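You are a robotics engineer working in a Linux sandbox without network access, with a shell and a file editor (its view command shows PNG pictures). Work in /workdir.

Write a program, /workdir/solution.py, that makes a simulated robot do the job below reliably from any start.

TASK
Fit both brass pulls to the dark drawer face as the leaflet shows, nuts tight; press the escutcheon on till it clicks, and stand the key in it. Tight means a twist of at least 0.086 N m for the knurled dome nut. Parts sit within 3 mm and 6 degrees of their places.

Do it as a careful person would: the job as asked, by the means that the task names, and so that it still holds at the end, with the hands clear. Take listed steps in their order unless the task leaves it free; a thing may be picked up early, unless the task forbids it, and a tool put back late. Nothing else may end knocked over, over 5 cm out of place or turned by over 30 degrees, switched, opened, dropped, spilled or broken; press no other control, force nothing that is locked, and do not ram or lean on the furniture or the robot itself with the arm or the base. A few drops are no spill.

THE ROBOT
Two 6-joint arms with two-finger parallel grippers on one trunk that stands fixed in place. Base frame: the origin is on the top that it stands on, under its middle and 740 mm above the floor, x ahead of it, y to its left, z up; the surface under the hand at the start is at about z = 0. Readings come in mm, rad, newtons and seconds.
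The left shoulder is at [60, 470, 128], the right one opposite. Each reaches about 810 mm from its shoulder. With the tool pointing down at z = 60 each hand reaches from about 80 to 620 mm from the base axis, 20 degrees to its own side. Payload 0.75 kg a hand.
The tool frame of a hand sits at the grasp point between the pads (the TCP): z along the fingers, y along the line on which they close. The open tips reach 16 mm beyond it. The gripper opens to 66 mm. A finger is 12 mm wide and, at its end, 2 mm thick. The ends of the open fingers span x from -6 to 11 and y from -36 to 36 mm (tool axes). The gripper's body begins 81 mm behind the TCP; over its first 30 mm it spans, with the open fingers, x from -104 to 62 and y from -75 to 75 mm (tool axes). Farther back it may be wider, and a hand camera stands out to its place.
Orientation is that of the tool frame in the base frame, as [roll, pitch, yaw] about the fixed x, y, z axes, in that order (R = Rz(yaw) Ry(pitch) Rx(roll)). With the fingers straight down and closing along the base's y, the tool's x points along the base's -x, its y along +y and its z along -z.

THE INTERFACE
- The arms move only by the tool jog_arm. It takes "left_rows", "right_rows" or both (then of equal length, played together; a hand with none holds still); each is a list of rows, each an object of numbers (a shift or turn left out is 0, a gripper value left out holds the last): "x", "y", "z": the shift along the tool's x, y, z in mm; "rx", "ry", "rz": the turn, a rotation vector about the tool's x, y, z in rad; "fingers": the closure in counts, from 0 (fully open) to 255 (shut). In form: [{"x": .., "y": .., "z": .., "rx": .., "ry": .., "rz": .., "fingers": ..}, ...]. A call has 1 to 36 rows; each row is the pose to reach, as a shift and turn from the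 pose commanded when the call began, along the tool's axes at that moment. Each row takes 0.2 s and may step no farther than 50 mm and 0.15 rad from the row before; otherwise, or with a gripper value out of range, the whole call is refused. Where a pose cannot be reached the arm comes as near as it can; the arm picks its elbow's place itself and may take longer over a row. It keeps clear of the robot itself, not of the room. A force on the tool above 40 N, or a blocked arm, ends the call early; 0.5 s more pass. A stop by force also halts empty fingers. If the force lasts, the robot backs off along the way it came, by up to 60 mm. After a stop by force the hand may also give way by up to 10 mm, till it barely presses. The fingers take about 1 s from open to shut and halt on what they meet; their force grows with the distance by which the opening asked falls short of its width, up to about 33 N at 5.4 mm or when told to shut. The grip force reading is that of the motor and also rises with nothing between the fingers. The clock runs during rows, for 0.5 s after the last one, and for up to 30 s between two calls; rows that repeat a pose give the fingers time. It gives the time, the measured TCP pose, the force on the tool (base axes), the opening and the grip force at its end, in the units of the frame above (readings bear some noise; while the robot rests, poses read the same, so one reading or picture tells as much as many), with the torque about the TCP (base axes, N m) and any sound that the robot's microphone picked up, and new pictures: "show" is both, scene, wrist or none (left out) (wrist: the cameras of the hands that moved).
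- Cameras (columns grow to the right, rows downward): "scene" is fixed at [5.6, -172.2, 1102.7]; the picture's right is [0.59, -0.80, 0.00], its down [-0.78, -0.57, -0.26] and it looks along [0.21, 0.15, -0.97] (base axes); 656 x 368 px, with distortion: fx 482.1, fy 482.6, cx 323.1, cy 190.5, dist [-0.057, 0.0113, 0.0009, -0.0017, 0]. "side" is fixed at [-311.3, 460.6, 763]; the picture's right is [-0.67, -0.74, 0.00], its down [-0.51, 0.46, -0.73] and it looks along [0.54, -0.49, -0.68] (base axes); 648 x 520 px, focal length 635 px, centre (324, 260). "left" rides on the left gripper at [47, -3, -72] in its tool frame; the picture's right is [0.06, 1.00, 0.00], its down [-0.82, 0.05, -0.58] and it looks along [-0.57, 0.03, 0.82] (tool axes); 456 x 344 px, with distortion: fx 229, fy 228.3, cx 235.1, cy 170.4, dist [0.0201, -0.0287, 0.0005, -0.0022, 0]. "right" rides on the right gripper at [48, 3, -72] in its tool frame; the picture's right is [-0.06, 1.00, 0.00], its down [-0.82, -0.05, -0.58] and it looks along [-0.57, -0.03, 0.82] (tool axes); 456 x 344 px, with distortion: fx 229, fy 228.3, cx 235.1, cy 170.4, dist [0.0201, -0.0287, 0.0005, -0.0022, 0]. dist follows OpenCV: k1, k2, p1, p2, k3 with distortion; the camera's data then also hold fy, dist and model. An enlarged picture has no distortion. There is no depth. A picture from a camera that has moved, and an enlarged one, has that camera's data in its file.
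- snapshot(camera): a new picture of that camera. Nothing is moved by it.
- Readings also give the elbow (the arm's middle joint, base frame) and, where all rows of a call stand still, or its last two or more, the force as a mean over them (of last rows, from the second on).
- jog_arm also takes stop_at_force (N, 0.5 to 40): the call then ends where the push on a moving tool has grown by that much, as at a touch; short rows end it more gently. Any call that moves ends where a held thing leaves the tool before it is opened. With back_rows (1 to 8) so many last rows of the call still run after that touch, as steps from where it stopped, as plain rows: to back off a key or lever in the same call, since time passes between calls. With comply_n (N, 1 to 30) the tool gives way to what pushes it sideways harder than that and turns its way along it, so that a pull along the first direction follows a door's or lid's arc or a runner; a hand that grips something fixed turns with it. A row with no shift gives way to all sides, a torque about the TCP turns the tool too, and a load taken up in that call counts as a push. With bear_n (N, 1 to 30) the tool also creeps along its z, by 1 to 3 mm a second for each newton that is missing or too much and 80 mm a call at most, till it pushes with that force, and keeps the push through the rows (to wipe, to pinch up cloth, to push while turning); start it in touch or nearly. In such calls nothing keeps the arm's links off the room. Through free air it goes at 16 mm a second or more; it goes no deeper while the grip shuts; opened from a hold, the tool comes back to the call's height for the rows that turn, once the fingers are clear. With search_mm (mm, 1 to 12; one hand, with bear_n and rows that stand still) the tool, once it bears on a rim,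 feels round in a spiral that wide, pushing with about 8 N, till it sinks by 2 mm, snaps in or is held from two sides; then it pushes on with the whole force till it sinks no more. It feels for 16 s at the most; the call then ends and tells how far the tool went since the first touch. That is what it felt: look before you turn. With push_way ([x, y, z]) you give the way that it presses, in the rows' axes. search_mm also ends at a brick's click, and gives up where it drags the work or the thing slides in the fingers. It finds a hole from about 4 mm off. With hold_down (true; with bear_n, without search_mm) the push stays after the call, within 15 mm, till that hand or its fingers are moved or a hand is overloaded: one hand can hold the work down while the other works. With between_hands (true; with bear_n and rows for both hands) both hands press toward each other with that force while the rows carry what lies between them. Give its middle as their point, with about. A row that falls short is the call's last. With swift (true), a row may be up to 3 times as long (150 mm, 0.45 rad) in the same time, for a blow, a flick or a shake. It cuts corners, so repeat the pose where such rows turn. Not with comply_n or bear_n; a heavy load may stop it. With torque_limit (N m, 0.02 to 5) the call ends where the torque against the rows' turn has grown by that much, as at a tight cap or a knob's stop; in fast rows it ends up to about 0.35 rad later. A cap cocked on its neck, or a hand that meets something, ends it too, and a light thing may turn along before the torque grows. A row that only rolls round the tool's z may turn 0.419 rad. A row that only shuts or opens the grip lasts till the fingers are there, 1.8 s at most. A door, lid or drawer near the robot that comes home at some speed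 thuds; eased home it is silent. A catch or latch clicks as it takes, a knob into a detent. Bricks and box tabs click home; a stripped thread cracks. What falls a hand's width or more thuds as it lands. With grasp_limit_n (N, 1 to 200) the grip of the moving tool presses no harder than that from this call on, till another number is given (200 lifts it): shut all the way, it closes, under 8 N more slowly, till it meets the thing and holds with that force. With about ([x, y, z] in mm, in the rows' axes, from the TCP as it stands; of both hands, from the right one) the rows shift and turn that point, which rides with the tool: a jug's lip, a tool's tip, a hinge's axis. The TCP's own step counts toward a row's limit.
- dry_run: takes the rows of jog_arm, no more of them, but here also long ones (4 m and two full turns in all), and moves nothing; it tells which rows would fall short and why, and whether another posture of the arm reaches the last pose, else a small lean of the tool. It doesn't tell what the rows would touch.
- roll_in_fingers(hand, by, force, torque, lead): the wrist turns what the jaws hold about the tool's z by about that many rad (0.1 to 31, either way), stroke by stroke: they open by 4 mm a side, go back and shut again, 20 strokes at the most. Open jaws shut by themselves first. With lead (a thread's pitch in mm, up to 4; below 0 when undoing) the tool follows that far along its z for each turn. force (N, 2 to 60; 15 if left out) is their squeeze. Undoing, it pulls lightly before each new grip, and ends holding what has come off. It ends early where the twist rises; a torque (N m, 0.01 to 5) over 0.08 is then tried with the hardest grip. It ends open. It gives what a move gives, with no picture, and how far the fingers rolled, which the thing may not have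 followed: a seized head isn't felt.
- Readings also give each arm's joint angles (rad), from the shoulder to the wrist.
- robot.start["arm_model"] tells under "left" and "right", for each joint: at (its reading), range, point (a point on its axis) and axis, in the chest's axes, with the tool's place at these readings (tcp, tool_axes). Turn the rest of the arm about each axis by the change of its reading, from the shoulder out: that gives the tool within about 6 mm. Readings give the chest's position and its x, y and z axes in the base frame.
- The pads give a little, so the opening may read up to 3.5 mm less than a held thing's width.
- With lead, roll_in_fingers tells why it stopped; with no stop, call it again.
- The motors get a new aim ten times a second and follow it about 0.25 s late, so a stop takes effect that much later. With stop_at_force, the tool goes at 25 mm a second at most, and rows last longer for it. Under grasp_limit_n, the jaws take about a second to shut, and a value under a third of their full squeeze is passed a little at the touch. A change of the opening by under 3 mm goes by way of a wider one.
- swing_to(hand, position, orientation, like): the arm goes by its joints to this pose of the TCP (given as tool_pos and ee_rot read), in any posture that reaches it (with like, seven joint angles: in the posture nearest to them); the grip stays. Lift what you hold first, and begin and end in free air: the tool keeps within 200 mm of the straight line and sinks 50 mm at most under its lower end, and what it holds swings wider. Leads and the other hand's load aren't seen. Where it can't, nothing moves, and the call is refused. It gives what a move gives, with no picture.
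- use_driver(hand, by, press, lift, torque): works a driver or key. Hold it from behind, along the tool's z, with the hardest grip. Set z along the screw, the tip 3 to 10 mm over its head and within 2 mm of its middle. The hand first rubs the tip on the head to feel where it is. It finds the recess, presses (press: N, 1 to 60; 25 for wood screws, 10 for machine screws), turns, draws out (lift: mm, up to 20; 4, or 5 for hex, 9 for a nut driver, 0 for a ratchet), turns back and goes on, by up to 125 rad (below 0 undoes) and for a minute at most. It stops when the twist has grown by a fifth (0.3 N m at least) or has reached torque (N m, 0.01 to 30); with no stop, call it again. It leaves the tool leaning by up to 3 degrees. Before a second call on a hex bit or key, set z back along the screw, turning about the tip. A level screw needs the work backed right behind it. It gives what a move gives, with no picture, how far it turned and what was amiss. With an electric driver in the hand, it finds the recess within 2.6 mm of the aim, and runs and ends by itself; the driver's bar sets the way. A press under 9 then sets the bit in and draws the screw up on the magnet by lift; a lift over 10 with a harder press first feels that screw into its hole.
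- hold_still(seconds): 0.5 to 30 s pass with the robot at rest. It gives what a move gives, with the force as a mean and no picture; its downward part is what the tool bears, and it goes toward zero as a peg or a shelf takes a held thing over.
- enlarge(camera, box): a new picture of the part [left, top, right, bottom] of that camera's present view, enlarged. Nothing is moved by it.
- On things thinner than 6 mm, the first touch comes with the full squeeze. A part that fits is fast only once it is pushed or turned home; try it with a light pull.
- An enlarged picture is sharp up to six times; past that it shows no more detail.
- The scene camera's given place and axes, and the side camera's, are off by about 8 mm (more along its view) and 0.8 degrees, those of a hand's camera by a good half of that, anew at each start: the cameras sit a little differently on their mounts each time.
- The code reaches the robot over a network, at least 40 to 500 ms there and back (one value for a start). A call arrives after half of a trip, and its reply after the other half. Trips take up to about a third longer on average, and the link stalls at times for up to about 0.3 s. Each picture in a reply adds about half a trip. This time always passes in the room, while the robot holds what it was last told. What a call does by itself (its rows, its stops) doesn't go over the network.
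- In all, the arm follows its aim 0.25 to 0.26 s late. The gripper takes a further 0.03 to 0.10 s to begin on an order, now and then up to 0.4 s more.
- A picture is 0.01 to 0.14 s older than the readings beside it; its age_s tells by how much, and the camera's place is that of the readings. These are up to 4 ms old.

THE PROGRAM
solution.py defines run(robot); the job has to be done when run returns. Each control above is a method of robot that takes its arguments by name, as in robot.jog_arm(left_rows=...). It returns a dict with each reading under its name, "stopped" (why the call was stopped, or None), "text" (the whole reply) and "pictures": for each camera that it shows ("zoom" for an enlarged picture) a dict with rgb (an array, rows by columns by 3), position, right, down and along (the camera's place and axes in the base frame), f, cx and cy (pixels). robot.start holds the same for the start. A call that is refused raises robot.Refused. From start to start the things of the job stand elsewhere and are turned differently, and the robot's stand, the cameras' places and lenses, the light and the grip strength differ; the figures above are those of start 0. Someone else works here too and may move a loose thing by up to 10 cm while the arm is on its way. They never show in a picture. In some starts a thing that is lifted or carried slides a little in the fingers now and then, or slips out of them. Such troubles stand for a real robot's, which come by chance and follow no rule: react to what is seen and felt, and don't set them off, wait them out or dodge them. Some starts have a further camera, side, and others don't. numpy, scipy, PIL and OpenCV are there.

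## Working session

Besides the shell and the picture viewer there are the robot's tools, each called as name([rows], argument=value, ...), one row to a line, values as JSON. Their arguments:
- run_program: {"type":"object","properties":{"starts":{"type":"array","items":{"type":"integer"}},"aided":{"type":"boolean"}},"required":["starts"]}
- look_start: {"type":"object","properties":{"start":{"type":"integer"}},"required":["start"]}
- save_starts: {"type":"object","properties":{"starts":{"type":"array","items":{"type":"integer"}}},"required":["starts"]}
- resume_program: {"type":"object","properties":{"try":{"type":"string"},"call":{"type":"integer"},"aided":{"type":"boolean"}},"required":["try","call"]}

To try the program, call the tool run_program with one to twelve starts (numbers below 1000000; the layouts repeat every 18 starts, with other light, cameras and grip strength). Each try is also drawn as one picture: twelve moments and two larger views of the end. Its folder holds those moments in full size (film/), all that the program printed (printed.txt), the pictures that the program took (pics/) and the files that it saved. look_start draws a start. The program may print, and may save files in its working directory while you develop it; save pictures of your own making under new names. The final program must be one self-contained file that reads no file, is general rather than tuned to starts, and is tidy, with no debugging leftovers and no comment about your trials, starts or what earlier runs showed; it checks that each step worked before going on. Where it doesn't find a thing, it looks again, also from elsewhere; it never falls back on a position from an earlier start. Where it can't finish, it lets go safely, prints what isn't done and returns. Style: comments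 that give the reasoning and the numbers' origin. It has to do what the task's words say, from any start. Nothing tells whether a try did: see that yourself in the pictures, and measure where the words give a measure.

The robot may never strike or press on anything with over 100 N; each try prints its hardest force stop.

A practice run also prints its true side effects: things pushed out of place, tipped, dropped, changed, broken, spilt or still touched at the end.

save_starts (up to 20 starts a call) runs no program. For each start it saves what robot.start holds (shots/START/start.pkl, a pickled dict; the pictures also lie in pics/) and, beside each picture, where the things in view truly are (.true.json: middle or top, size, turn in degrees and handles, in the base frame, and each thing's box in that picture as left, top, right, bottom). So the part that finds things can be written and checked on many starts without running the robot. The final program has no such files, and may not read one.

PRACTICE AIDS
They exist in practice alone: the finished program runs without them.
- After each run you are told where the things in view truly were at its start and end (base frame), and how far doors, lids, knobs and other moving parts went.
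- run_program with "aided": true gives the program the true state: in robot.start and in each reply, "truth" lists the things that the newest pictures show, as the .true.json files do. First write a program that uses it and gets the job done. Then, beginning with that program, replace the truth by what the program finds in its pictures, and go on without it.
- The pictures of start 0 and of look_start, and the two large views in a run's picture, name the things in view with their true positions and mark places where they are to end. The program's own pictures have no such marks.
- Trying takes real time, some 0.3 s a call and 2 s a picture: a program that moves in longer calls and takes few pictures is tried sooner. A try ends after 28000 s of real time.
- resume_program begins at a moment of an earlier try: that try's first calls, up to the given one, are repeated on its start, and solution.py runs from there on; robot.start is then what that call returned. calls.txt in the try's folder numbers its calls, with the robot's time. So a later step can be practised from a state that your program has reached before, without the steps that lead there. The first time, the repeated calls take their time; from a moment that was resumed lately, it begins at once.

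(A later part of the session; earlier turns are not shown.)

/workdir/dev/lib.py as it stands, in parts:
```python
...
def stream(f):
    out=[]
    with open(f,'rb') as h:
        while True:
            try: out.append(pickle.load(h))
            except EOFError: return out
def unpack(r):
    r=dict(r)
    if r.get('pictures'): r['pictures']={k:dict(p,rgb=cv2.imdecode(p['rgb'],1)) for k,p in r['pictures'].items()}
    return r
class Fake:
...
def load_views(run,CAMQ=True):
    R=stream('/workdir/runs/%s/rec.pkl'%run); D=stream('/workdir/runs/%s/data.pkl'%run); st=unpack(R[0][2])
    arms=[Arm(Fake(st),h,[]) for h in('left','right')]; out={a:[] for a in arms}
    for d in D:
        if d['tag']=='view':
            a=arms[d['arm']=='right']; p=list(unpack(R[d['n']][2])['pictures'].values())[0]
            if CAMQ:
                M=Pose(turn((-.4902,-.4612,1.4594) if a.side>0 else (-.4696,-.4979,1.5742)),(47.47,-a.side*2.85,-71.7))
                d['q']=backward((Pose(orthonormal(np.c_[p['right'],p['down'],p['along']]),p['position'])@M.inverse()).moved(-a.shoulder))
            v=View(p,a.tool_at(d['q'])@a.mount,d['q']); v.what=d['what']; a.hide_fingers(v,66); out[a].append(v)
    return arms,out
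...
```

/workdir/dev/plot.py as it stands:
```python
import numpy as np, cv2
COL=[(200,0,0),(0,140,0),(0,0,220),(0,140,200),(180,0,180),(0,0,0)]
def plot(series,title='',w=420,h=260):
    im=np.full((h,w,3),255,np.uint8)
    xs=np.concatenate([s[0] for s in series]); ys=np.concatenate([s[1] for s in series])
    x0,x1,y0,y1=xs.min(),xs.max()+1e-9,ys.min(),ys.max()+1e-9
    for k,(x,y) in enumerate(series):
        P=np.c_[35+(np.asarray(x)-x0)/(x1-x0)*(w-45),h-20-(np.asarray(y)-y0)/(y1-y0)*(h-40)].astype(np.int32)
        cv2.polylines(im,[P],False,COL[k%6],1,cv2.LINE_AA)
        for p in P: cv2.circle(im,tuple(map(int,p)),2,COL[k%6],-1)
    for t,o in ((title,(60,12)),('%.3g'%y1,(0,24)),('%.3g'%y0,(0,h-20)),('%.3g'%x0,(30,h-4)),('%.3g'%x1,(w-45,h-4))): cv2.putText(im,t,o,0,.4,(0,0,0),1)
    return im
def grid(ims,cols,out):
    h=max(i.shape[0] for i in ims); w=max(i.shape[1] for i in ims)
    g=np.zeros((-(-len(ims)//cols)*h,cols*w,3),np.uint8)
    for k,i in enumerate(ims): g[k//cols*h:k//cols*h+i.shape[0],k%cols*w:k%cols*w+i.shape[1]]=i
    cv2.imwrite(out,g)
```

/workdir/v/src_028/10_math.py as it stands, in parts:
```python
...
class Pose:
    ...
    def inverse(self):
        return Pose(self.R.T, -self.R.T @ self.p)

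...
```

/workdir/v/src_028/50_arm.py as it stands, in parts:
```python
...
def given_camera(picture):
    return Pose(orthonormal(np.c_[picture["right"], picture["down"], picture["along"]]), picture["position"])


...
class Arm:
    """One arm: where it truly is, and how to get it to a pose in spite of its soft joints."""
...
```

```bash
cd /workdir && cat src/55_room.py
```

```text
# ---------------------------------------------------------------- the room

def hand_points():
    """The gripper's body as the interface gives it, and its camera, in the tool frame."""
    xs, ys = np.linspace(-104, 62, 7), np.linspace(-75, 75, 7)
    return np.array([(x, y, -81) for x in xs for y in ys]
                    + [(x, y, -135) for x in xs[::2] for y in ys[::2]]
                    + [(64, y, -60) for y in (-21, 21)])


def finger_points(gap, heights=(0, 6, 12, 20, 30, 45, 65)):
    """Points on both fingers at some heights above their tips (see finger_rim)."""
    return np.array([(x, side * y, TIPS - h) for h in heights for side in (-1, 1)
                     for x in np.linspace(-1.8 - 0.355 * h, 8.2 + 0.187 * h, 3)
                     for y in (gap / 2, gap / 2 + 2 + 0.47 * h)])


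HAND_POINTS = hand_points()
PADS_MIDDLE = np.array([3.2, 0, TIPS])      # between the fingertips, in the tool frame
PAUSE = 14.0            # so far above a part, the fingers are steered finely before they come down
TALL = 2000.0


class Room:
    """What stands on the bench, as heights on a grid, and the ways round it.

    There are three maps. close is true to size, for the fingers at work. near has
    everything 8 mm broader, and the arm must keep out of it. wide has everything
    22 mm broader, and the arm keeps out of it where it can."""

    CELL, LOW = 2.5, np.array([-300.0, -900.0])

    def __init__(self, arms):
        self.x, self.y = np.float32(np.mgrid[self.LOW[0]:850:self.CELL, self.LOW[1]:900:self.CELL])
        self.cells = np.stack([self.x, self.y, 0 * self.x], -1)
        # The camera mast at the origin, and the arms' feet. The robot itself keeps
        # a wider berth round those, as dry_run tells it.
        self.robot = np.max([self.disc((0, 0), 32, TALL), self.disc((0, 0), 50, 80)]
                            + [self.disc(arm.shoulder, radius, height) for arm in arms
                               for radius, height in ((102, 30), (70, 85), (48, 170))], axis=0)
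        self.berth = np.max([self.disc(arm.shoulder, 90, 150) for arm in arms], axis=0)
        self.close, self.near = self.robot, self.spread(self.robot, 8)
        self.wide = self.spread(np.maximum(self.robot, self.berth), 22)
        self.spurned = []       # tool poses at which a grip has failed

    def disc(self, centre, radius, height):
        return np.float32(height) * (np.hypot(self.x - centre[0], self.y - centre[1]) < radius)

    def spread(self, heights, by):
        size = 2 * round(by / self.CELL) + 1
        return cv2.dilate(np.float32(heights), cv2.getStructuringElement(cv2.MORPH_ELLIPSE, (size, size)))

    def at(self, grid, points):
        index = np.rint((np.asarray(points)[..., :2] - self.LOW) / self.CELL).astype(int)
        index = np.clip(index, 0, np.array(grid.shape) - 1)
        return grid[index[..., 0], index[..., 1]]

    def chart(self, views, face):
        """Maps the bench from the survey's pictures."""
        counts = np.zeros((2, 4) + self.x.shape, np.uint8)
        for view in views:
            paper = view.grey & (view.light > 0.7 * np.percentile(view.light, 80))
            layers = np.stack([np.ones_like(paper), view.bench, paper, view.brown], -1)
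            for count, height in zip(counts, (0, TRAY_HEIGHT)):
                pixels = np.concatenate([view.pixels(strip + UP * height) for strip in np.array_split(self.cells, 10)])
                values, plain = view.sample(layers, pixels)
                count += np.moveaxis(values, -1, 0) * plain
        seen, bench, paper, _ = counts[0]
        # A tray is where the pictures show brown wood, and not the bench, at both heights.
        sighted, blue, _, brown = counts.sum(0)
        self.trays = np.zeros(self.x.shape)
        for patch in patches(opened((blue < 0.2 * sighted) & (brown > 0.4 * sighted), 3), 800):
            cv2.fillConvexPoly(self.trays, cv2.convexHull(np.int32(patch)), TRAY_HEIGHT)
        x, y = np.moveaxis(face.inverse()(self.cells)[..., :2], -1, 0)
        # The bench stands in a corner: walls run along its right end and its back.
        walls = (x > 690 - 10) | (y > 430 - 10)
        self.bare = closed(bench > 0, 11) & ~walls & (self.robot == 0) & (self.x > -30) & (x > -670)
        board = (np.abs(x) < FACE_HALF[0] + 1) & (np.abs(y) < FACE_HALF[1] + 1)
        cleats = (np.abs(np.abs(x) - 130) < 20) & (np.abs(y) < 72)      # four blocks, 30 mm high, hold it
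        self.board = board
        self.bare &= ~board & ~cleats
        self.leaflet = self.slope((bench == 0) & (paper > 0.4 * seen) & (y > 60) & ~walls)
        self.fixed = np.max([self.robot, TALL * walls, FACE_HEIGHT * board, 30.0 * cleats, self.leaflet]
                            + [self.disc(face(stud), 10, FACE_HEIGHT + 29) for stud in STUDS], axis=0)
        # Where a loose part may lie: on the bench or a tray, within reach.
        self.open = (self.fixed == 0) & (self.x > -30) & (self.x < 600) & (x > -670)
        # Trays with their rests, and the things lying at the back, stay under 28 mm.
        self.low = 28.0 * ((bench == 0) & (seen > 0) & ~self.bare & (self.x > 100))

    def slope(self, paper):
        """The leaflet's heights: from its front edge it leans back at 54 degrees, up to 265 mm."""
        found = patches(opened(closed(paper, 9), 7), 2000)
        if not found:
            raise Trouble("the leaflet is not in view, so the way round it is unknown")
        mask = np.zeros(paper.shape, np.uint8)
        cv2.fillConvexPoly(mask, cv2.convexHull(np.int32(max(found, key=len))), 1)
        mask = grown(mask, 2)
        behind = np.cumsum(np.maximum.accumulate(mask, axis=0), axis=0) * self.CELL
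        return np.minimum(behind * 1.38, 275) * (behind < 260)

    def furnish(self, loose):
        """Makes the maps; loose lists the (place, radius, height) of movable things."""
        self.close, heights, free = np.maximum(self.fixed, self.trays), np.maximum(self.fixed, self.low), self.bare
        for place, radius, height in loose:
            disc = self.disc(place, radius, height)
            heights, free = np.maximum(heights, disc), free & (disc == 0)
            if height > 70:
                self.close = np.maximum(self.close, disc)
        self.near = self.spread(heights, 8)
        self.wide = self.spread(np.max([heights, self.berth, self.spread(self.leaflet, 15)], axis=0), 22)
        self.space = cv2.distanceTransform(free.astype(np.uint8), cv2.DIST_L2, 5) * self.CELL

    # -- how much room there is

    def margins(self, arm, q, fingers=True):
        """The arm's least height over the near and the wide map, in mm.

        It counts the hand's body, the forearm (100 mm thick) and, unless they are at
        work, the fingers with what they hold."""
        tool = arm.tool_at(q)
        plane = turn(UP * q[0])
        knuckle = arm.shoulder + plane @ (300 * np.sin(q[1]), 0, 300 * np.cos(q[1]))
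        axis = np.linspace(knuckle, tool.p - HAND * tool.R[:, 2], 9)
        rim = np.c_[ring(0, 0, 30, 4), np.full(4, -50)] @ plane.T
        points = np.r_[tool(HAND_POINTS), (axis[:, None] + rim).reshape(-1, 3)]
        if fingers:
            points = np.r_[points, tool(np.r_[finger_points(arm.gap, (0, 30, 65)), arm.load])]
        return [float(np.min(points[:, 2] - self.at(grid, points))) for grid in (self.near, self.wide)]

    def admits(self, arm, pose):
        """Whether the arm can stand at the pose with its fingers in free air."""
        return arm.reaches(pose) and self.margins(arm, arm.solve(pose))[1] > 8

    def squeeze(self, arm, tool, rise):
        """A cost for working at the pose and coming down to it from rise mm above;
        infinite if the arm does not reach or does not fit."""
        if not (arm.reaches(tool) and arm.reaches(tool.raised(rise))):
            return np.inf
        # Close to its foot, the arm leans farther back toward the wall as the hand rises.
        near, wide = np.min([self.margins(arm, arm.solve(tool.raised(height)), fingers=False)
                             for height in (0, rise + 20)], axis=0)
        # The wrist is 540 mm out when the elbow has 55 degrees left to straighten, and
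        # 578 mm at 35 degrees. Any straighter, the arm cannot be steered finely.
        stretch = max(length(tool.p - HAND * tool.R[:, 2] - arm.shoulder) - 540, 0) / 38
        return np.inf if near < 5 or stretch > 1 else 3 * (wide < 5) + stretch + 0.1 * abs(arm.solve(tool)[5])

    def finger_squeeze(self, tool, gaps):
        """A cost for the fingers' nearness to fixed things, on the way down and as they shut."""
        points = tool(np.concatenate([finger_points(gap) for gap in gaps]))
        heights = self.at(self.close, points[:, None] + np.c_[ring(0, 0, 3, 6), np.zeros(6)])
        inside = (points[:, 2:] < heights) & (heights > points[:, 2].min() + 4)     # not their floor
        return np.inf if inside.all(1).any() else 0.3 * inside.sum()

    def approach_squeeze(self, arm, tool, gap):
        """The same where the hand pauses above a pose, which is some millimetres to the side of it."""
        return self.finger_squeeze(arm.poised(tool, PADS_MIDDLE, PAUSE), [gap])

    def spurns(self, tool):
        """Whether the fingers would come down just as they have once failed to."""
        pads = [(3.2, -15, TIPS), (3.2, 15, TIPS)]
        return any(np.linalg.norm(tool(pads)[:, None] - other(pads), axis=2).min(1).max() < 3
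                   and angle_between(tool.R[:, 2], other.R[:, 2]) < 0.12 for other in self.spurned)

    def in_sight(self, eye, points, grid):
        steps = np.linspace(points, np.broadcast_to(eye, np.shape(points)), 60)[1:]
        return np.all(steps[..., 2] > self.at(grid, steps), axis=0)

    # -- getting about

    def perch(self, arm, pose):
        """The pose raised as little as will put it in free air."""
        heights = np.arange(0, 100, 12)
        margins = np.array([self.margins(arm, np.clip(arm.solve(pose.raised(height)), LOWEST, HIGHEST))
                            for height in heights])
        return pose.raised(heights[np.argmax(np.minimum(margins[:, 0], 18) + 100 * (margins[:, 1] > 18))])

    def go(self, arm, pose, rest=2):
        """Takes the arm to a pose: straight up into free air, across, and straight down."""
        start, end = self.perch(arm, arm.tool), self.perch(arm, pose)
        first, last = (np.clip(arm.solve(p), LOWEST, HIGHEST) for p in (start, end))
        least = min(8, self.margins(arm, first)[0], self.margins(arm, last)[0]) - 3
        routes = [[]] + [[aloft(arm, start, height, radii, heading), aloft(arm, end, height, radii, heading)]
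                         for height in (0, 125, 175, 235) for radii in ((0, 900), (320, 500), (320, 380))
                         for heading in (2.0, 1.1)]
        best = np.inf, None
        for route in routes:
            path = [first]
            for point in route + [end]:
                path += arm.line(path[-1], point)
            near, wide = np.array([self.margins(arm, q) for q in path]).T
            cost = np.sum(wide < 12) + len(path) / 20
            if near.min() >= max(least, -20) and cost < best[0]:
                best = cost, route
                if wide.min() >= 12:
                    break
        if best[1] is None:
            raise Trouble(f"there is no clear way for the {arm.name} arm")
        poses, before = [], arm.tool
        for point in [start] + best[1] + [end, pose]:
            if length(point.p - before.p) + 100 * length(turn_of(point.R @ before.R.T)) > 0.5:
                poses.append(point)
            before = point
        arm.move(*(poses or [pose]), rest=rest)


def aloft(arm, pose, height, radii, heading):
    """The pose at no less than that height, within the given distances of the shoulder,
    and swung no farther toward the other arm than the heading; 1.1 rad clears the mast."""
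    out = (pose.p - arm.shoulder) * (1, 1, 0)
    swing = turn(UP * arm.side * max(-arm.side * angle_about(UP, X_AXIS, out) - heading, 0))
    place = arm.shoulder + swing @ unit(out) * np.clip(length(out), *radii)
    return Pose(swing @ pose.R, (*place[:2], max(pose.p[2], height)))


def hand_axes(yaw, tilt):
    """Fingers down, tipped toward the camera's side by tilt, then turned about the upright."""
    return turn(UP * yaw) @ turn(Y_AXIS * tilt) @ DOWN


def fanned(arm, heading, radius, height, tilt):
    """A pose in the arm's own plane; degrees, with the heading counted toward the other arm."""
    yaw = -arm.side * np.radians(heading)
    place = arm.shoulder[:2] + radius * np.array([np.cos(yaw), np.sin(yaw)])
    return Pose(hand_axes(yaw, np.radians(tilt)), (*place, height))


def sighting_pose(arm, point, yaw, tilt, distance):
    """The tool's pose that shows a point just beyond the fingertips, 15 degrees off their line."""
    axes = hand_axes(yaw, tilt)
    return Pose(axes, point - axes @ (arm.mount.p + distance * np.array([-0.257, 0, 0.966])))


def viewpoints(room, arm, point, size, tilt_wanted=0.1):
    """Two poses 70 mm apart from which the arm sees a thing well, or None."""
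    rim = point + np.c_[ring(0, 0, 0.4 * size, 8), np.zeros(8)]
    options = []
    for tilt, yaw, distance in product((0, 0.25, -0.25, 0.5, -0.5, 0.75), AROUND, (170, 215)):
        middle = sighting_pose(arm, point, yaw, tilt, distance)
        if arm.reaches(middle):
            poses = [middle @ Pose(p=Y_AXIS * side) for side in (-35, 35)]
            hidden = 1 - np.mean([room.in_sight(pose(arm.mount.p), rim, room.fixed) for pose in poses])
            options.append((2 * abs(tilt - tilt_wanted) + 0.1 * abs(arm.solve(middle)[5])
                            + 4 * hidden + distance / 100 + 0.2 * DICE.random(), poses))
    for _, poses in sorted(options, key=lambda option: option[0]):
        if all(room.admits(arm, pose) for pose in poses):
            return sorted(poses, key=lambda pose: length(pose.p - arm.tool.p))
    return None
```

```bash
cd /workdir && cat src/70_plans.py
```

```text
# ---------------------------------------------------------------- choosing grips

class Hold:
    """How a kind of part is held, and how it goes to its seat. All in mm.

    tips: where the middle of the fingertips goes, in the part's axes. The pads close
    along the part's y, and on flat parts reach a little below the underside.
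    across: that point's x in the tool frame; the pads' middle is at 3.2, but a nut
    has to sit on the wrist's axis.
    opening, release: the gaps for taking it and for letting go.
    shut: the range of gaps that read with it held, which is its width less the pads' give.
    entry: how far above its seat it first meets the studs, lugs, pins or keyhole.
    spare: how much higher the tips may stop and still have a firm hold.
    others: further grips for a flat part whose usual one is barred, as (x, y, heading)."""

    def __init__(self, tips, across, opening, release, shut, entry, spare, others=()):
        self.tips, self.point = np.array(tips, float), np.array([across, 0, TIPS])
        self.opening, self.release, self.shut, self.entry = opening, release, shut, entry
        self.spare, self.others = spare, others

    def holds(self, gap):
        return self.shut[0] < gap < self.shut[1]


HOLDS = {PLATE: Hold((0, 2, -2), 3.2, 64, 60, (23, 53), 21, 2.6,
                     [(-21.5, 2.3, 0), (21.5, 2.3, 0), (-43, 1.4, 0), (43, 1.4, 0)]),
         BAIL: Hold((0, -38, -3.3), 3.2, 21, 18, (1, 9.5), 4, 3.2,
                    [(-17.5, -38, 0), (17.5, -38, 0), (-31, -24.5, np.pi / 2), (31, -24.5, np.pi / 2)]),
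         COLLAR: Hold((0, 0, 5), 2.2, 34, 28, (9.5, 18.5), 19, 4),
         NUT: Hold((0, 0, 0.7), 0.0, 32, 24, (11, 15), 6.5, 4),
         ESCUTCHEON: Hold((0, 1.4, -1.2), 3.2, 58, 52, (34, 50), 5.5, 2, [(0, 0, np.pi / 2)]),
         KEY: Hold((0, 0, BOW_MIDDLE), 3.2, 44, 40, (21, 28), 19.6, 5)}

# The hand tips this far about its closing line before its body comes near the bench.
TILTS = (-0.62, -0.55, -0.45, -0.25, 0.0, 0.25, 0.5, 0.62, 0.7, 0.77)
# With a plate that hangs from it by one end, the hand is high enough to tip much farther.
OVERTURNING = (1.35, 1.5)
# Where the round parts' widest band is, and how far from upright parts still fall upright:
# collar and nut would tip over at 27 and 51 degrees, going by their base and centre of mass.
WAIST = {COLLAR: 8.9, NUT: 5.0}
RIGHTS_ITSELF = {COLLAR: 0.26, NUT: 0.46, PLATE: 1.2, BAIL: 0.5, ESCUTCHEON: 0.5}
ASTRIDE = 5.0           # the fingers' gap for sliding a part
NUT_SWING = 2.7         # the wrist rolls this far to either side of its middle


def placed(axes, point, place):
    """The pose with these axes that has its point at the place."""
    return Pose(axes, place - axes @ point)


def lowest_tip(tool, gap):
    return tool(finger_points(gap, [0]))[:, 2].min()


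def between_pads(kind, held):
    """y and z of what lies between the pads, of a part that has this pose in the tool frame."""
    x, y, z = held(kind.shape.cloud).T
    between = (np.abs(x - 3.2) < 6) & (np.abs(y) < HOLDS[kind].opening / 2)
    return y[between], z[between]


def opening_for(kind, held):
    """The gap for taking a part so. A plate is narrower toward its ends."""
    needed = 2 * np.abs(between_pads(kind, held)[0]).max(initial=0) + 13
    return min(HOLDS[kind].opening, needed if kind is PLATE else np.inf)


def bite(kind, held):
    """How far both pads reach down past the places where they meet the part."""
    y, z = between_pads(kind, held)
    return TIPS - max(z[y > y.max() - 0.3].min(), z[y < y.min() + 0.3].min()) if len(y) else 0.0


def sunk(kind, pose, tool):
    """How far the open fingertips would be in the bench, tray or drawer face under a part."""
    lowest = kind.lowest(pose)
    floor = max(height for height in (0, TRAY_HEIGHT, FACE_HEIGHT) if height < max(lowest, 0) + 3)
    return (lowest if lowest < floor + 3 else floor) - lowest_tip(tool, opening_for(kind, tool.inverse() @ pose))


def square_grips(kind, pose):
    """The (cost, tool pose) of every hold in which a part that lies so can be fitted."""
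    hold = HOLDS[kind]
    if kind is KEY:
        # Across the bow, with the tips 6 mm past its middle, so that the camera has the
        # key's whole outline. Tipping the hand adds to the reach.
        return [(4 * abs(tilt), placed(pose.R @ hand_axes(yaw, tilt), hold.point - 6 * UP, pose(hold.tips)))
                for yaw in (0, np.pi) for tilt in (0, -0.2, -0.35, -0.45, -0.55, -0.65)]
    if not kind.round:
        return [(0, placed(pose.R @ hand_axes(yaw, 0), hold.point, pose(hold.tips)))
                for yaw in (0, np.pi) if pose.tilt < 1]
    return [(0, placed(hand_axes(yaw, 0), hold.point, pose(hold.tips))) for yaw in AROUND if pose.tilt < 0.2]


def tipped_grips(kind, pose):
    """The same for holds that only serve to move a part on the bench.

    The hand tips about its closing line: to lean away from the mast or the leaflet,
    or to turn over a part that is not upright. Where there is no room for that, the
    fingers take the part at another place or heading, or the hand leans a little
    along its closing line."""
    hold = HOLDS[kind]
    if kind is KEY:
        return []
    if not kind.round:
        found, pose = [], pose @ OVER if pose.tilt > 2 else pose
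        tips = [(tilt, 0) for tilt in TILTS[:7]] + [(0, lean) for lean in (-0.2, -0.13, 0.13, 0.2)]
        # A part that leans is taken with the hand more level than it, so that the upper
        # finger is sure to reach it. A sheet's lower edge is then squeezed toward the
        # fingertip, so for sheets it is by 3 degrees only.
        shares = [0] if pose.tilt < 0.12 else [0, 0.5, 1] if kind is BAIL else [0.05 / pose.tilt]
        for (x, y, heading), yaw, (tilt, lean), share in product(
                [(*hold.tips[:2], 0), *hold.others], (0, np.pi), tips, shares):
            axes = (turn(share * turn_of(aligning(pose.R[:, 2], UP))) @ pose.R
                    @ hand_axes(yaw + heading, tilt) @ turn(X_AXIS * lean))
            tool = placed(axes, (3.2 + 3 * np.sign(tilt), 0, TIPS), pose((x, y, hold.tips[2])))
            found.append((3 * abs(tilt) + (6 + 60 * pose.tilt) * abs(lean) + (x / 25) ** 2 + 0.3 * share,
                          tool.raised(-abs(axes[:, 1] @ pose.R[:, 2]) * hold.shut[1] / 2)))
        return found
    heading = angle_about(UP, X_AXIS, pose.R[:, 2])
    if 0.2 < pose.tilt < 2.9:
        turns = [(0, heading + yaw, tilt) for yaw in (0, np.pi) for tilt in TILTS]
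        turns += [(5, heading + yaw, 0) for yaw in np.radians([-135, -90, -45, 45, 90, 135])]
    else:
        turns = [(0, yaw, tilt) for yaw in AROUND for tilt in TILTS]
    return [(cost + 3 * abs(tilt), waist_grip(kind, pose, yaw, tilt)) for cost, yaw, tilt in turns]


def cramped_grips(kind, pose):
    """The same for a round part in a nook, drawn at random. The part may be 2.5 mm off the
    middle of the 10 mm pads, and 5 mm nearer to one of them, which leaves it 3 mm of room."""
    return [(3 * abs(tilt) + abs(x) + abs(y) / 3, waist_grip(kind, pose, yaw, tilt, x, y))
            for yaw, tilt, x, y in DICE.uniform(-1, 1, (2000 * kind.round, 4)) * (np.pi, 0.6, 2.5, 5)]


def waist_grip(kind, pose, yaw, tilt, x=0.0, y=0.0):
    """The tool's pose with the fingertips 4 mm past a round part's waist, if the ground lets them."""
    tool = placed(hand_axes(yaw, tilt), (3.2 + x, y, TIPS - 4), pose(UP * WAIST[kind]))
    return tool.raised(max(kind.lowest(pose) + 1 - lowest_tip(tool, 0), 0))


def is_square(held):
    """Whether a part's top faces the palm, going by its pose in the tool frame."""
    return angle_between(held.R[:, 2], -UP) < 0.2


def clutter(thing, tool):
    """How unlike the ground round the part it looks where the fingertips would land."""
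    landing = tool(finger_points(HOLDS[thing.kind].opening, [0]))
    around = thing.place + np.c_[ring(0, 0, thing.radius), np.zeros(24)]
    costs = [0.0]
    for view in thing.views:
        (usual, _), (found, plain) = (view.sample(view.hues, view.pixels(p)) for p in (around, landing))
        costs += list(np.abs(found - np.median(usual, axis=0)).sum(1)[plain])
    return 6 * float(np.mean(costs))


def ways_to_take(room, arms, thing, grips):
    """The (cost, arm, tool pose) of those grips that an arm can get."""
    kind, hold, ways = thing.kind, HOLDS[thing.kind], []
    for cost, tool in grips(kind, thing.pose):
        if kind is not KEY:             # which would be in its own way
            tool = tool.raised(max(sunk(kind, thing.pose, tool), 0))
            cost += room.finger_squeeze(tool, (hold.opening, hold.shut[0])) + clutter(thing, tool)
        if kind in FLAT:
            depth = bite(kind, tool.inverse() @ thing.pose)
            cost += np.inf if depth < 0.8 else 4 * max(1.6 - depth, 0)
        if cost < np.inf and not room.spurns(tool):
            ways += [(cost + room.squeeze(arm, tool, 20), arm, tool) for arm in arms]
    return [way for way in ways if way[0] < np.inf]


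def seating(arm, kind, held, seat):
    """The tool's pose that has the part, held so in the tool frame, on its seat."""
    if not kind.round:
        return seat @ held.inverse()
    heading = angle_about(UP, X_AXIS, seat.p - arm.shoulder)
    return placed(hand_axes(heading + NUT_SWING * (kind is NUT), 0), held.p, seat.p)


def direct_plan(room, thing, ways, seats):
    """The best (cost, arm, tool pose, seat) that takes a part straight to a seat, or None."""
    kind, plans = thing.kind, []
    for (cost, arm, tool), seat in product(ways, seats):
        there = seating(arm, kind, tool.inverse() @ thing.pose, seat)
        cost += room.squeeze(arm, there, HOLDS[kind].entry + 10) + length(seat.p - thing.place) / 50
        plans.append((cost, arm, tool, seat))
    return min((plan for plan in plans if plan[0] < np.inf), key=lambda plan: plan[0], default=None)


def sliding_plan(room, arms, kind, pose):
    """The best (arm, tool pose, shift) for drawing a part out of a nook where the open
    fingers do not fit. The nearly shut fingertips rest on its top, astride its highest point."""
    cloud = pose(kind.shape.cloud)
    top = pose(UP * WAIST[kind] if kind.round else HOLDS[kind].tips)
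    top[2] = cloud[np.linalg.norm((cloud - top)[:, :2], axis=1) < 5, 2].max()
    core = 0.6 * thinned(cloud, 60) + 0.4 * pose(kind.middle)       # its rim may touch a wall already
    shifts = []
    for shift in np.c_[ring(0, 0, 30, 12), np.zeros(12)]:
        if room.at(room.close, np.linspace(core, core + shift, 6)[1:]).max() < cloud[:, 2].min() + 4:
            ways = ways_to_take(room, arms, Thing.known(kind, pose.moved(shift)), tipped_grips)
            shifts.append((50 / (len(ways) + 2) + 40 / (room.at(room.space, top + shift) + 5), shift))
    plans = []
    for (cost, shift), facing, tilt, lean, ahead in product(
            shifts, (1, -1), np.arange(-5, 6) * 0.12, np.arange(-3, 4) * 0.14, (-2, 0, 2)):
        # Friction alone does not draw it, so the hand goes along its closing line.
        axes = hand_axes(angle_about(UP, Y_AXIS, facing * shift), tilt) @ turn(X_AXIS * lean)
        tool = placed(axes, PADS_MIDDLE + ahead * X_AXIS, top)
        cost += 10 * (abs(tilt) + abs(lean)) + abs(ahead) + 3 * DICE.random()
        squeeze = sum(room.finger_squeeze(end, [ASTRIDE]) for end in (tool, tool.moved(shift)))
        if squeeze < 7:     # the fingers may brush a wall, but must not come down on top of it
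            plans.append((cost + squeeze, tool, shift))
    plans = [(cost + room.squeeze(arm, tool, 20) + room.squeeze(arm, tool.moved(shift), 20), arm, tool, shift)
             for cost, tool, shift in sorted(plans, key=lambda plan: plan[0])[:600]
             for arm in arms if room.approach_squeeze(arm, tool, ASTRIDE) < 2]
    cost, *plan = min(plans, key=lambda plan: plan[0], default=[np.inf])
    if cost == np.inf:
        raise Trouble(f"there is no way to get at the {kind.name}")
    return plan


def fallen(kind, pose):
    """How a part comes to lie when let go on the bench, or None if that is uncertain."""
    tilt = 0.0 if pose.tilt < RIGHTS_ITSELF[kind] else np.pi / 2 if kind.round else np.pi
    if tilt and abs(pose.tilt - tilt) > 0.26:
        return None
    axis = pose.R[:, 2]
    wanted = unit(axis * (1, 1, 0)) * np.sin(tilt) + UP * np.cos(tilt)
    points = pose(kind.shape.cloud)
    edge = points[points[:, 2].argmin()]        # that it tips about
    lying = placed(aligning(axis, wanted) @ pose.R, pose.inverse()(edge), edge)
    return lying.raised(-kind.lowest(lying))


def setting_tilts(kind):
    return TILTS + OVERTURNING * (kind is PLATE)


def moves_left(room, arms, thing, seats):
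    """About how many more times a part has to be set down before it can be fitted."""
    if thing.pose.tilt < 0.2:
        ways = ways_to_take(room, arms, thing, square_grips)
        plan = direct_plan(room, thing, ways, seats)
        # Nearer the line between the arms, the other one is likelier to take over.
        return plan[0] / 20 if plan else 1 + abs(thing.place[1]) / 1000 + 0.5 * (not ways)
    righting = [cost for cost, _, tool in ways_to_take(room, arms, thing, tipped_grips)
                for tilt in (TILTS[0], setting_tilts(thing.kind)[-1])
                if angle_between(hand_axes(0, tilt) @ tool.R.T @ thing.pose.R[:, 2], UP) < RIGHTS_ITSELF[thing.kind]]
    return 2 + min(righting, default=20) / 20


def resting_plan(room, arms, kind, choices, seats):
    """The best (arm, choice's index, tool pose) for setting a part down on the bare bench.

    choices lists (cost, arm, the part's pose in the tool frame). This serves to pass a
    part to the other arm and to right one that lies on its side or its head. Places and
    turns are drawn at random, more of the places from where both arms reach."""
    roomy = np.min([np.hypot(room.x - arm.shoulder[0], room.y - arm.shoulder[1]) for arm in arms], axis=0) > 230
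    spots = room.cells[roomy & (room.space > 20) & (room.x > 90) & (room.x < 560) & (np.abs(room.y) < 480)]
    odds = np.where((np.abs(spots[:, 1]) < 100) & (spots[:, 0] < 400), 8.0, 1.0)
    groups = {}         # by how the part comes to lie
    for (index, (cost, arm, held)), tilt in product(enumerate(choices), setting_tilts(kind)):
        pose = Pose(hand_axes(0, tilt)) @ held
        lying = fallen(kind, pose)
        if lying and not (tilt and is_square(held)):
            cost += 6 * abs(lying.tilt - pose.tilt) + abs(tilt)
            groups.setdefault(round(lying.tilt), []).append((cost, index, tilt))
    cloud = thinned(kind.shape.cloud, 80)
    fingers = finger_points(HOLDS[kind].opening, (0, 12))
    for steps, group in sorted(groups.items()) if len(spots) else []:
        drawn, plans = [], []
        for spot in DICE.choice(spots, 4000, p=odds / odds.sum()):
            cost, index, tilt = group[DICE.integers(len(group))]
            _, arm, held = choices[index]
            tool = placed(hand_axes(DICE.uniform(-np.pi, np.pi), tilt), held(kind.middle), spot)
            points = tool(np.r_[held(cloud), fingers])
            tool, free = tool.raised(-points[:, 2].min()), room.at(room.space, points).min()
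            lying = free > 8 and arm.reaches(tool) and fallen(kind, tool @ held)
            if lying and room.at(room.space, lying(cloud)).min() > 8:
                drawn.append((cost + 25 / min(free, 35), index, tool, lying))
        for cost, index, tool, lying in sorted(drawn, key=lambda item: item[0] + abs(item[2].p[1]) / 100):
            arm = choices[index][1]
            cost += room.squeeze(arm, tool, 20)
            if cost < np.inf:
                left = moves_left(room, arms, Thing.known(kind, lying), seats)
                plans.append((left + cost / 20, arm, index, tool))
                if len(plans) >= 250 or sum(plan[0] < steps + 0.9 for plan in plans) >= 20:
                    break
        if plans:
            return min(plans, key=lambda plan: plan[0])[1:]
    raise Trouble(f"there is no way to take the {kind.name} and set it down")
```

```bash
cd /workdir && cat > dev/t60.py <<'EOF'
from lib import *
f2=lambda x:np.array2string(np.array(x),formatter={'float':'{:5.1f}'.format})
for pat in sys.argv[1:]:
  for f in sorted(glob.glob('/workdir/runs/%s_start*/rec.pkl'%pat)):
    with open(f,'rb') as h:
        R=[]
        try:
          for i in range(60): R.append(pickle.load(h))
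        except EOFError: pass
    st=unpack(R[0][2]); s=f.split('/')[-2][-2:]
    if 'left' not in st.get('pictures',{}): continue
    for name in('left','right'):
        a=Arm(Fake(st),name,[]); A=[]; B=[]; last=None
        for c in R[1:]:
            if name+'_ee_rot' in c[2]: last=c[2]
            p=(c[2].get('pictures') or {}).get(name)
            if p and len(A)<8:
                g=given_camera(p); t=g@a.given_mount.inverse()
                A.append(np.c_[g.R[:,2],np.eye(3)]); B.append(t.p-last[name+'_tool_pos'])
        A=np.concatenate(A); B=np.concatenate(B)
        x=np.linalg.lstsq(A,B,rcond=None)[0]
        s+=' | n%d shift %5.2f b%s rms %.2f'%(len(A)/3,x[0],f2(x[1:]),np.std(A@x-B))
    print(s)
EOF
python dev/t60.py 024 025 027 028
```

```text
23 | n8 shift -0.03 b[  0.5  -0.8  -0.8] rms 0.13 | n8 shift  0.50 b[ -0.2  -0.3   1.5] rms 0.16
25 | n8 shift -0.45 b[  0.4  -0.8  -1.3] rms 0.13 | n8 shift -0.29 b[ -0.1  -0.1   0.7] rms 0.15
27 | n8 shift  0.61 b[ -0.6   0.5  -0.1] rms 0.17 | n8 shift  0.95 b[ -0.0   0.2   0.6] rms 0.12
29 | n8 shift -0.16 b[  0.5  -0.9  -0.9] rms 0.18 | n8 shift  0.16 b[ -0.1  -0.1   1.1] rms 0.11
30 | n8 shift -0.08 b[ -0.6  -0.3  -0.8] rms 0.13 | n8 shift -0.14 b[ -0.1  -0.0   0.5] rms 0.19
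31 | n8 shift -0.09 b[ -0.4   0.7  -0.8] rms 0.12 | n8 shift -0.29 b[  0.1   0.2   0.3] rms 0.14
33 | n8 shift  0.35 b[ -0.4   0.5  -0.2] rms 0.14 | n8 shift  0.08 b[ -0.1   0.1   0.7] rms 0.15
34 | n8 shift  0.70 b[ -0.8   0.2   0.2] rms 0.18 | n8 shift -0.31 b[ -0.1   0.3   0.3] rms 0.12
35 | n8 shift  0.40 b[ -0.1  -0.7  -0.3] rms 0.22 | n8 shift  0.43 b[ -0.1  -0.2   1.2] rms 0.15
37 | n8 shift -0.26 b[ -0.7   0.6  -1.1] rms 0.14 | n8 shift -0.13 b[ -0.0   0.2   0.8] rms 0.12
38 | n8 shift  0.11 b[ -0.8   0.6  -0.6] rms 0.10 | n8 shift  0.04 b[ -0.0   0.3   0.8] rms 0.12
39 | n8 shift -0.32 b[ -0.1   0.9  -1.0] rms 0.15 | n8 shift -0.11 b[  0.2   0.0   0.6] rms 0.16
40 | n8 shift  0.31 b[ -0.4  -0.7  -0.4] rms 0.12 | n8 shift  0.12 b[ -0.2   0.1   0.9] rms 0.09
41 | n8 shift  0.46 b[ -0.8  -0.3  -0.1] rms 0.16 | n8 shift  0.53 b[ -0.3  -0.0   1.2] rms 0.18
42 | n8 shift -0.47 b[  0.6   0.5  -1.1] rms 0.12 | n8 shift  0.70 b[  0.1  -0.1   1.5] rms 0.15
44 | n8 shift -0.17 b[  0.3  -0.6  -0.8] rms 0.13 | n8 shift  0.08 b[ -0.0  -0.2   0.9] rms 0.17
45 | n8 shift -0.07 b[  0.3  -0.7  -0.7] rms 0.15 | n8 shift -0.38 b[  0.1  -0.2   0.5] rms 0.13
46 | n8 shift -0.13 b[  0.1   0.7  -0.9] rms 0.17 | n8 shift -0.25 b[  0.3   0.1   0.7] rms 0.14
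49 | n8 shift -0.24 b[ -0.7  -0.8  -1.0] rms 0.11 | n8 shift  0.47 b[ -0.3   0.0   1.5] rms 0.12
51 | n8 shift -0.50 b[  0.3   1.0  -1.3] rms 0.17 | n8 shift -0.00 b[  0.2  -0.1   1.0] rms 0.09
10 | n8 shift  0.11 b[ -0.8   0.1  -0.5] rms 0.13 | n8 shift -0.17 b[  0.1   0.0   0.5] rms 0.14
15 | n8 shift  0.24 b[  0.6   0.5  -0.5] rms 0.15 | n8 shift  0.30 b[ -0.0   0.0   1.2] rms 0.14
t5 | n8 shift -0.71 b[ -0.7  -0.5  -1.3] rms 0.17 | n8 shift -0.15 b[ -0.1   0.1   0.7] rms 0.11
t8 | n8 shift  0.04 b[  0.8  -0.4  -0.6] rms 0.20 | n8 shift -0.15 b[ -0.2  -0.2   0.5] rms 0.18
52 | n8 shift -0.40 b[ -0.5   0.6  -1.0] rms 0.14 | n8 shift -0.33 b[  0.0   0.3   0.6] rms 0.17
53 | n8 shift -0.02 b[  0.1   0.7  -0.6] rms 0.15 | n8 shift  0.10 b[  0.1  -0.1   0.7] rms 0.11
54 | n8 shift  0.22 b[ -0.8  -0.0  -0.4] rms 0.14 | n8 shift  0.59 b[ -0.3  -0.1   1.3] rms 0.15
59 | n8 shift -0.05 b[  0.5  -0.6  -0.8] rms 0.12 | n8 shift  0.24 b[ -0.1  -0.3   1.1] rms 0.17
61 | n8 shift  0.03 b[ -0.5  -0.5  -0.6] rms 0.12 | n8 shift -0.23 b[ -0.2   0.1   0.3] rms 0.12
62 | n8 shift -0.17 b[ -0.1   0.9  -0.9] rms 0.15 | n8 shift -0.62 b[  0.4   0.1   0.2] rms 0.14
65 | n8 shift -0.47 b[ -0.6   0.4  -1.2] rms 0.15 | n8 shift -0.25 b[ -0.1   0.2   0.7] rms 0.20
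66 | n8 shift  3.21 b[ -0.5   0.7  -0.2] rms 0.16 | n8 shift  0.13 b[  0.0  -0.0   0.8] rms 0.16
68 | n8 shift  0.44 b[  0.4   0.4  -0.2] rms 0.14 | n8 shift  0.19 b[  0.1  -0.0   0.8] rms 0.15
77 | n8 shift -0.05 b[ -0.8   0.6  -0.9] rms 0.12 | n8 shift -0.47 b[  0.1   0.3   0.6] rms 0.16
84 | n8 shift  0.15 b[ -0.1  -0.9  -0.7] rms 0.11 | n8 shift  0.19 b[ -0.3  -0.3   1.2] rms 0.11
```

```bash
cd /workdir && cat > dev/t61.py <<'EOF'
from lib import *
f2=lambda x:np.array2string(np.array(x),formatter={'float':'{:5.1f}'.format})
for pat in sys.argv[1:]:
  for f in sorted(glob.glob('/workdir/runs/%s_start*/rec.pkl'%pat)):
    n=[d for d in stream(f.replace('rec.pkl','data.pkl')) if d['tag']=='state'][0]['n']
    with open(f,'rb') as h: R=[pickle.load(h) for i in range(n)]
    st=unpack(R[0][2]); s=f.split('/')[-2][-2:]
    for name in('left','right'):
        a=Arm(Fake(st),name,[]); A=[]; B=[]; last=None
        for c in R[1:]:
            if name+'_ee_rot' in c[2]: last=c[2]
            for k,p in (c[2].get('pictures') or {}).items():
              if c[1].get('camera')==name:
                g=given_camera(p); t=g@a.given_mount.inverse()
                A.append(np.c_[g.R[:,2],np.eye(3)]); B.append(t.p-last[name+'_tool_pos'])
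        A=np.concatenate(A); B=np.concatenate(B)
        x=np.linalg.lstsq(A,B,rcond=None)[0]
        s+=' | n%d shift %5.2f b%s rms %.2f max %.2f'%(len(A)/3,x[0],f2(x[1:]),np.std(A@x-B),np.abs(A@x-B).max())
    print(s)
EOF
python dev/t61.py 025 028
```

```text
37 | n28 shift  0.04 b[ -0.8   0.7  -0.7] rms 0.17 max 0.47 | n26 shift  0.12 b[ -0.0   0.3   1.1] rms 0.15 max 0.43
38 | n28 shift  0.09 b[ -0.8   0.5  -0.6] rms 0.12 max 0.29 | n28 shift  0.17 b[ -0.1   0.3   0.9] rms 0.18 max 0.77
39 | n28 shift -0.04 b[ -0.1   0.8  -0.7] rms 0.17 max 0.49 | n30 shift -0.05 b[  0.0   0.0   0.7] rms 0.18 max 0.45
40 | n28 shift  0.02 b[ -0.3  -0.8  -0.7] rms 0.15 max 0.33 | n28 shift  0.07 b[ -0.2   0.0   0.9] rms 0.14 max 0.29
41 | n28 shift  0.20 b[ -0.8  -0.3  -0.4] rms 0.16 max 0.42 | n30 shift  0.16 b[ -0.3  -0.0   0.9] rms 0.17 max 0.50
42 | n28 shift -0.12 b[  0.6   0.5  -0.8] rms 0.13 max 0.32 | n28 shift  0.14 b[  0.2   0.0   1.0] rms 0.15 max 0.50
44 | n28 shift -0.05 b[  0.5  -0.4  -0.7] rms 0.20 max 0.46 | n30 shift  0.03 b[ -0.0  -0.2   0.8] rms 0.18 max 0.45
45 | n28 shift -0.24 b[  0.3  -0.7  -0.9] rms 0.19 max 0.46 | n28 shift -0.13 b[ -0.0  -0.1   0.6] rms 0.14 max 0.33
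46 | n28 shift  0.05 b[  0.2   0.8  -0.6] rms 0.14 max 0.37 | n30 shift -0.02 b[  0.2   0.2   0.8] rms 0.16 max 0.44
49 | n28 shift  0.22 b[ -0.7  -0.7  -0.5] rms 0.15 max 0.39 | n30 shift  0.39 b[ -0.3   0.1   1.4] rms 0.11 max 0.28
51 | n28 shift -0.29 b[  0.3   1.0  -1.0] rms 0.14 max 0.40 | n28 shift -0.23 b[  0.3   0.1   0.7] rms 0.13 max 0.31
52 | n28 shift -0.12 b[ -0.6   0.5  -0.8] rms 0.16 max 0.35 | n28 shift  0.02 b[ -0.1   0.2   1.0] rms 0.17 max 0.43
53 | n26 shift -0.14 b[  0.2   0.6  -0.6] rms 0.23 max 0.61 | n30 shift -0.13 b[  0.2   0.1   0.5] rms 0.13 max 0.29
54 | n24 shift  0.04 b[ -0.8  -0.0  -0.5] rms 0.16 max 0.47 | n30 shift  0.09 b[ -0.1   0.1   0.8] rms 0.17 max 0.41
59 | n28 shift -0.02 b[  0.4  -0.7  -0.8] rms 0.18 max 0.65 | n30 shift  0.10 b[ -0.0  -0.2   1.0] rms 0.13 max 0.41
61 | n22 shift -0.18 b[ -0.4  -0.5  -0.7] rms 0.15 max 0.43 | n30 shift  0.09 b[ -0.2   0.0   0.7] rms 0.16 max 0.35
62 | n28 shift -0.24 b[ -0.0   0.9  -1.0] rms 0.14 max 0.32 | n30 shift -0.06 b[  0.2   0.3   0.8] rms 0.18 max 0.63
65 | n28 shift -0.16 b[ -0.7   0.4  -0.8] rms 0.17 max 0.48 | n28 shift  0.04 b[ -0.1   0.1   0.9] rms 0.16 max 0.49
66 | n35 shift  2.87 b[ -0.3   0.6  -0.6] rms 0.16 max 0.42 | n26 shift -0.30 b[  0.2   0.2   0.4] rms 0.18 max 0.51
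68 | n28 shift  0.09 b[  0.6   0.3  -0.5] rms 0.16 max 0.36 | n30 shift  0.05 b[  0.1  -0.0   0.8] rms 0.17 max 0.54
77 | n28 shift  0.10 b[ -0.8   0.7  -0.7] rms 0.18 max 0.46 | n30 shift -0.16 b[  0.1   0.3   0.8] rms 0.19 max 0.52
84 | n28 shift  0.08 b[ -0.2  -0.9  -0.7] rms 0.15 max 0.44 | n26 shift -0.04 b[ -0.2  -0.0   0.9] rms 0.16 max 0.41
```

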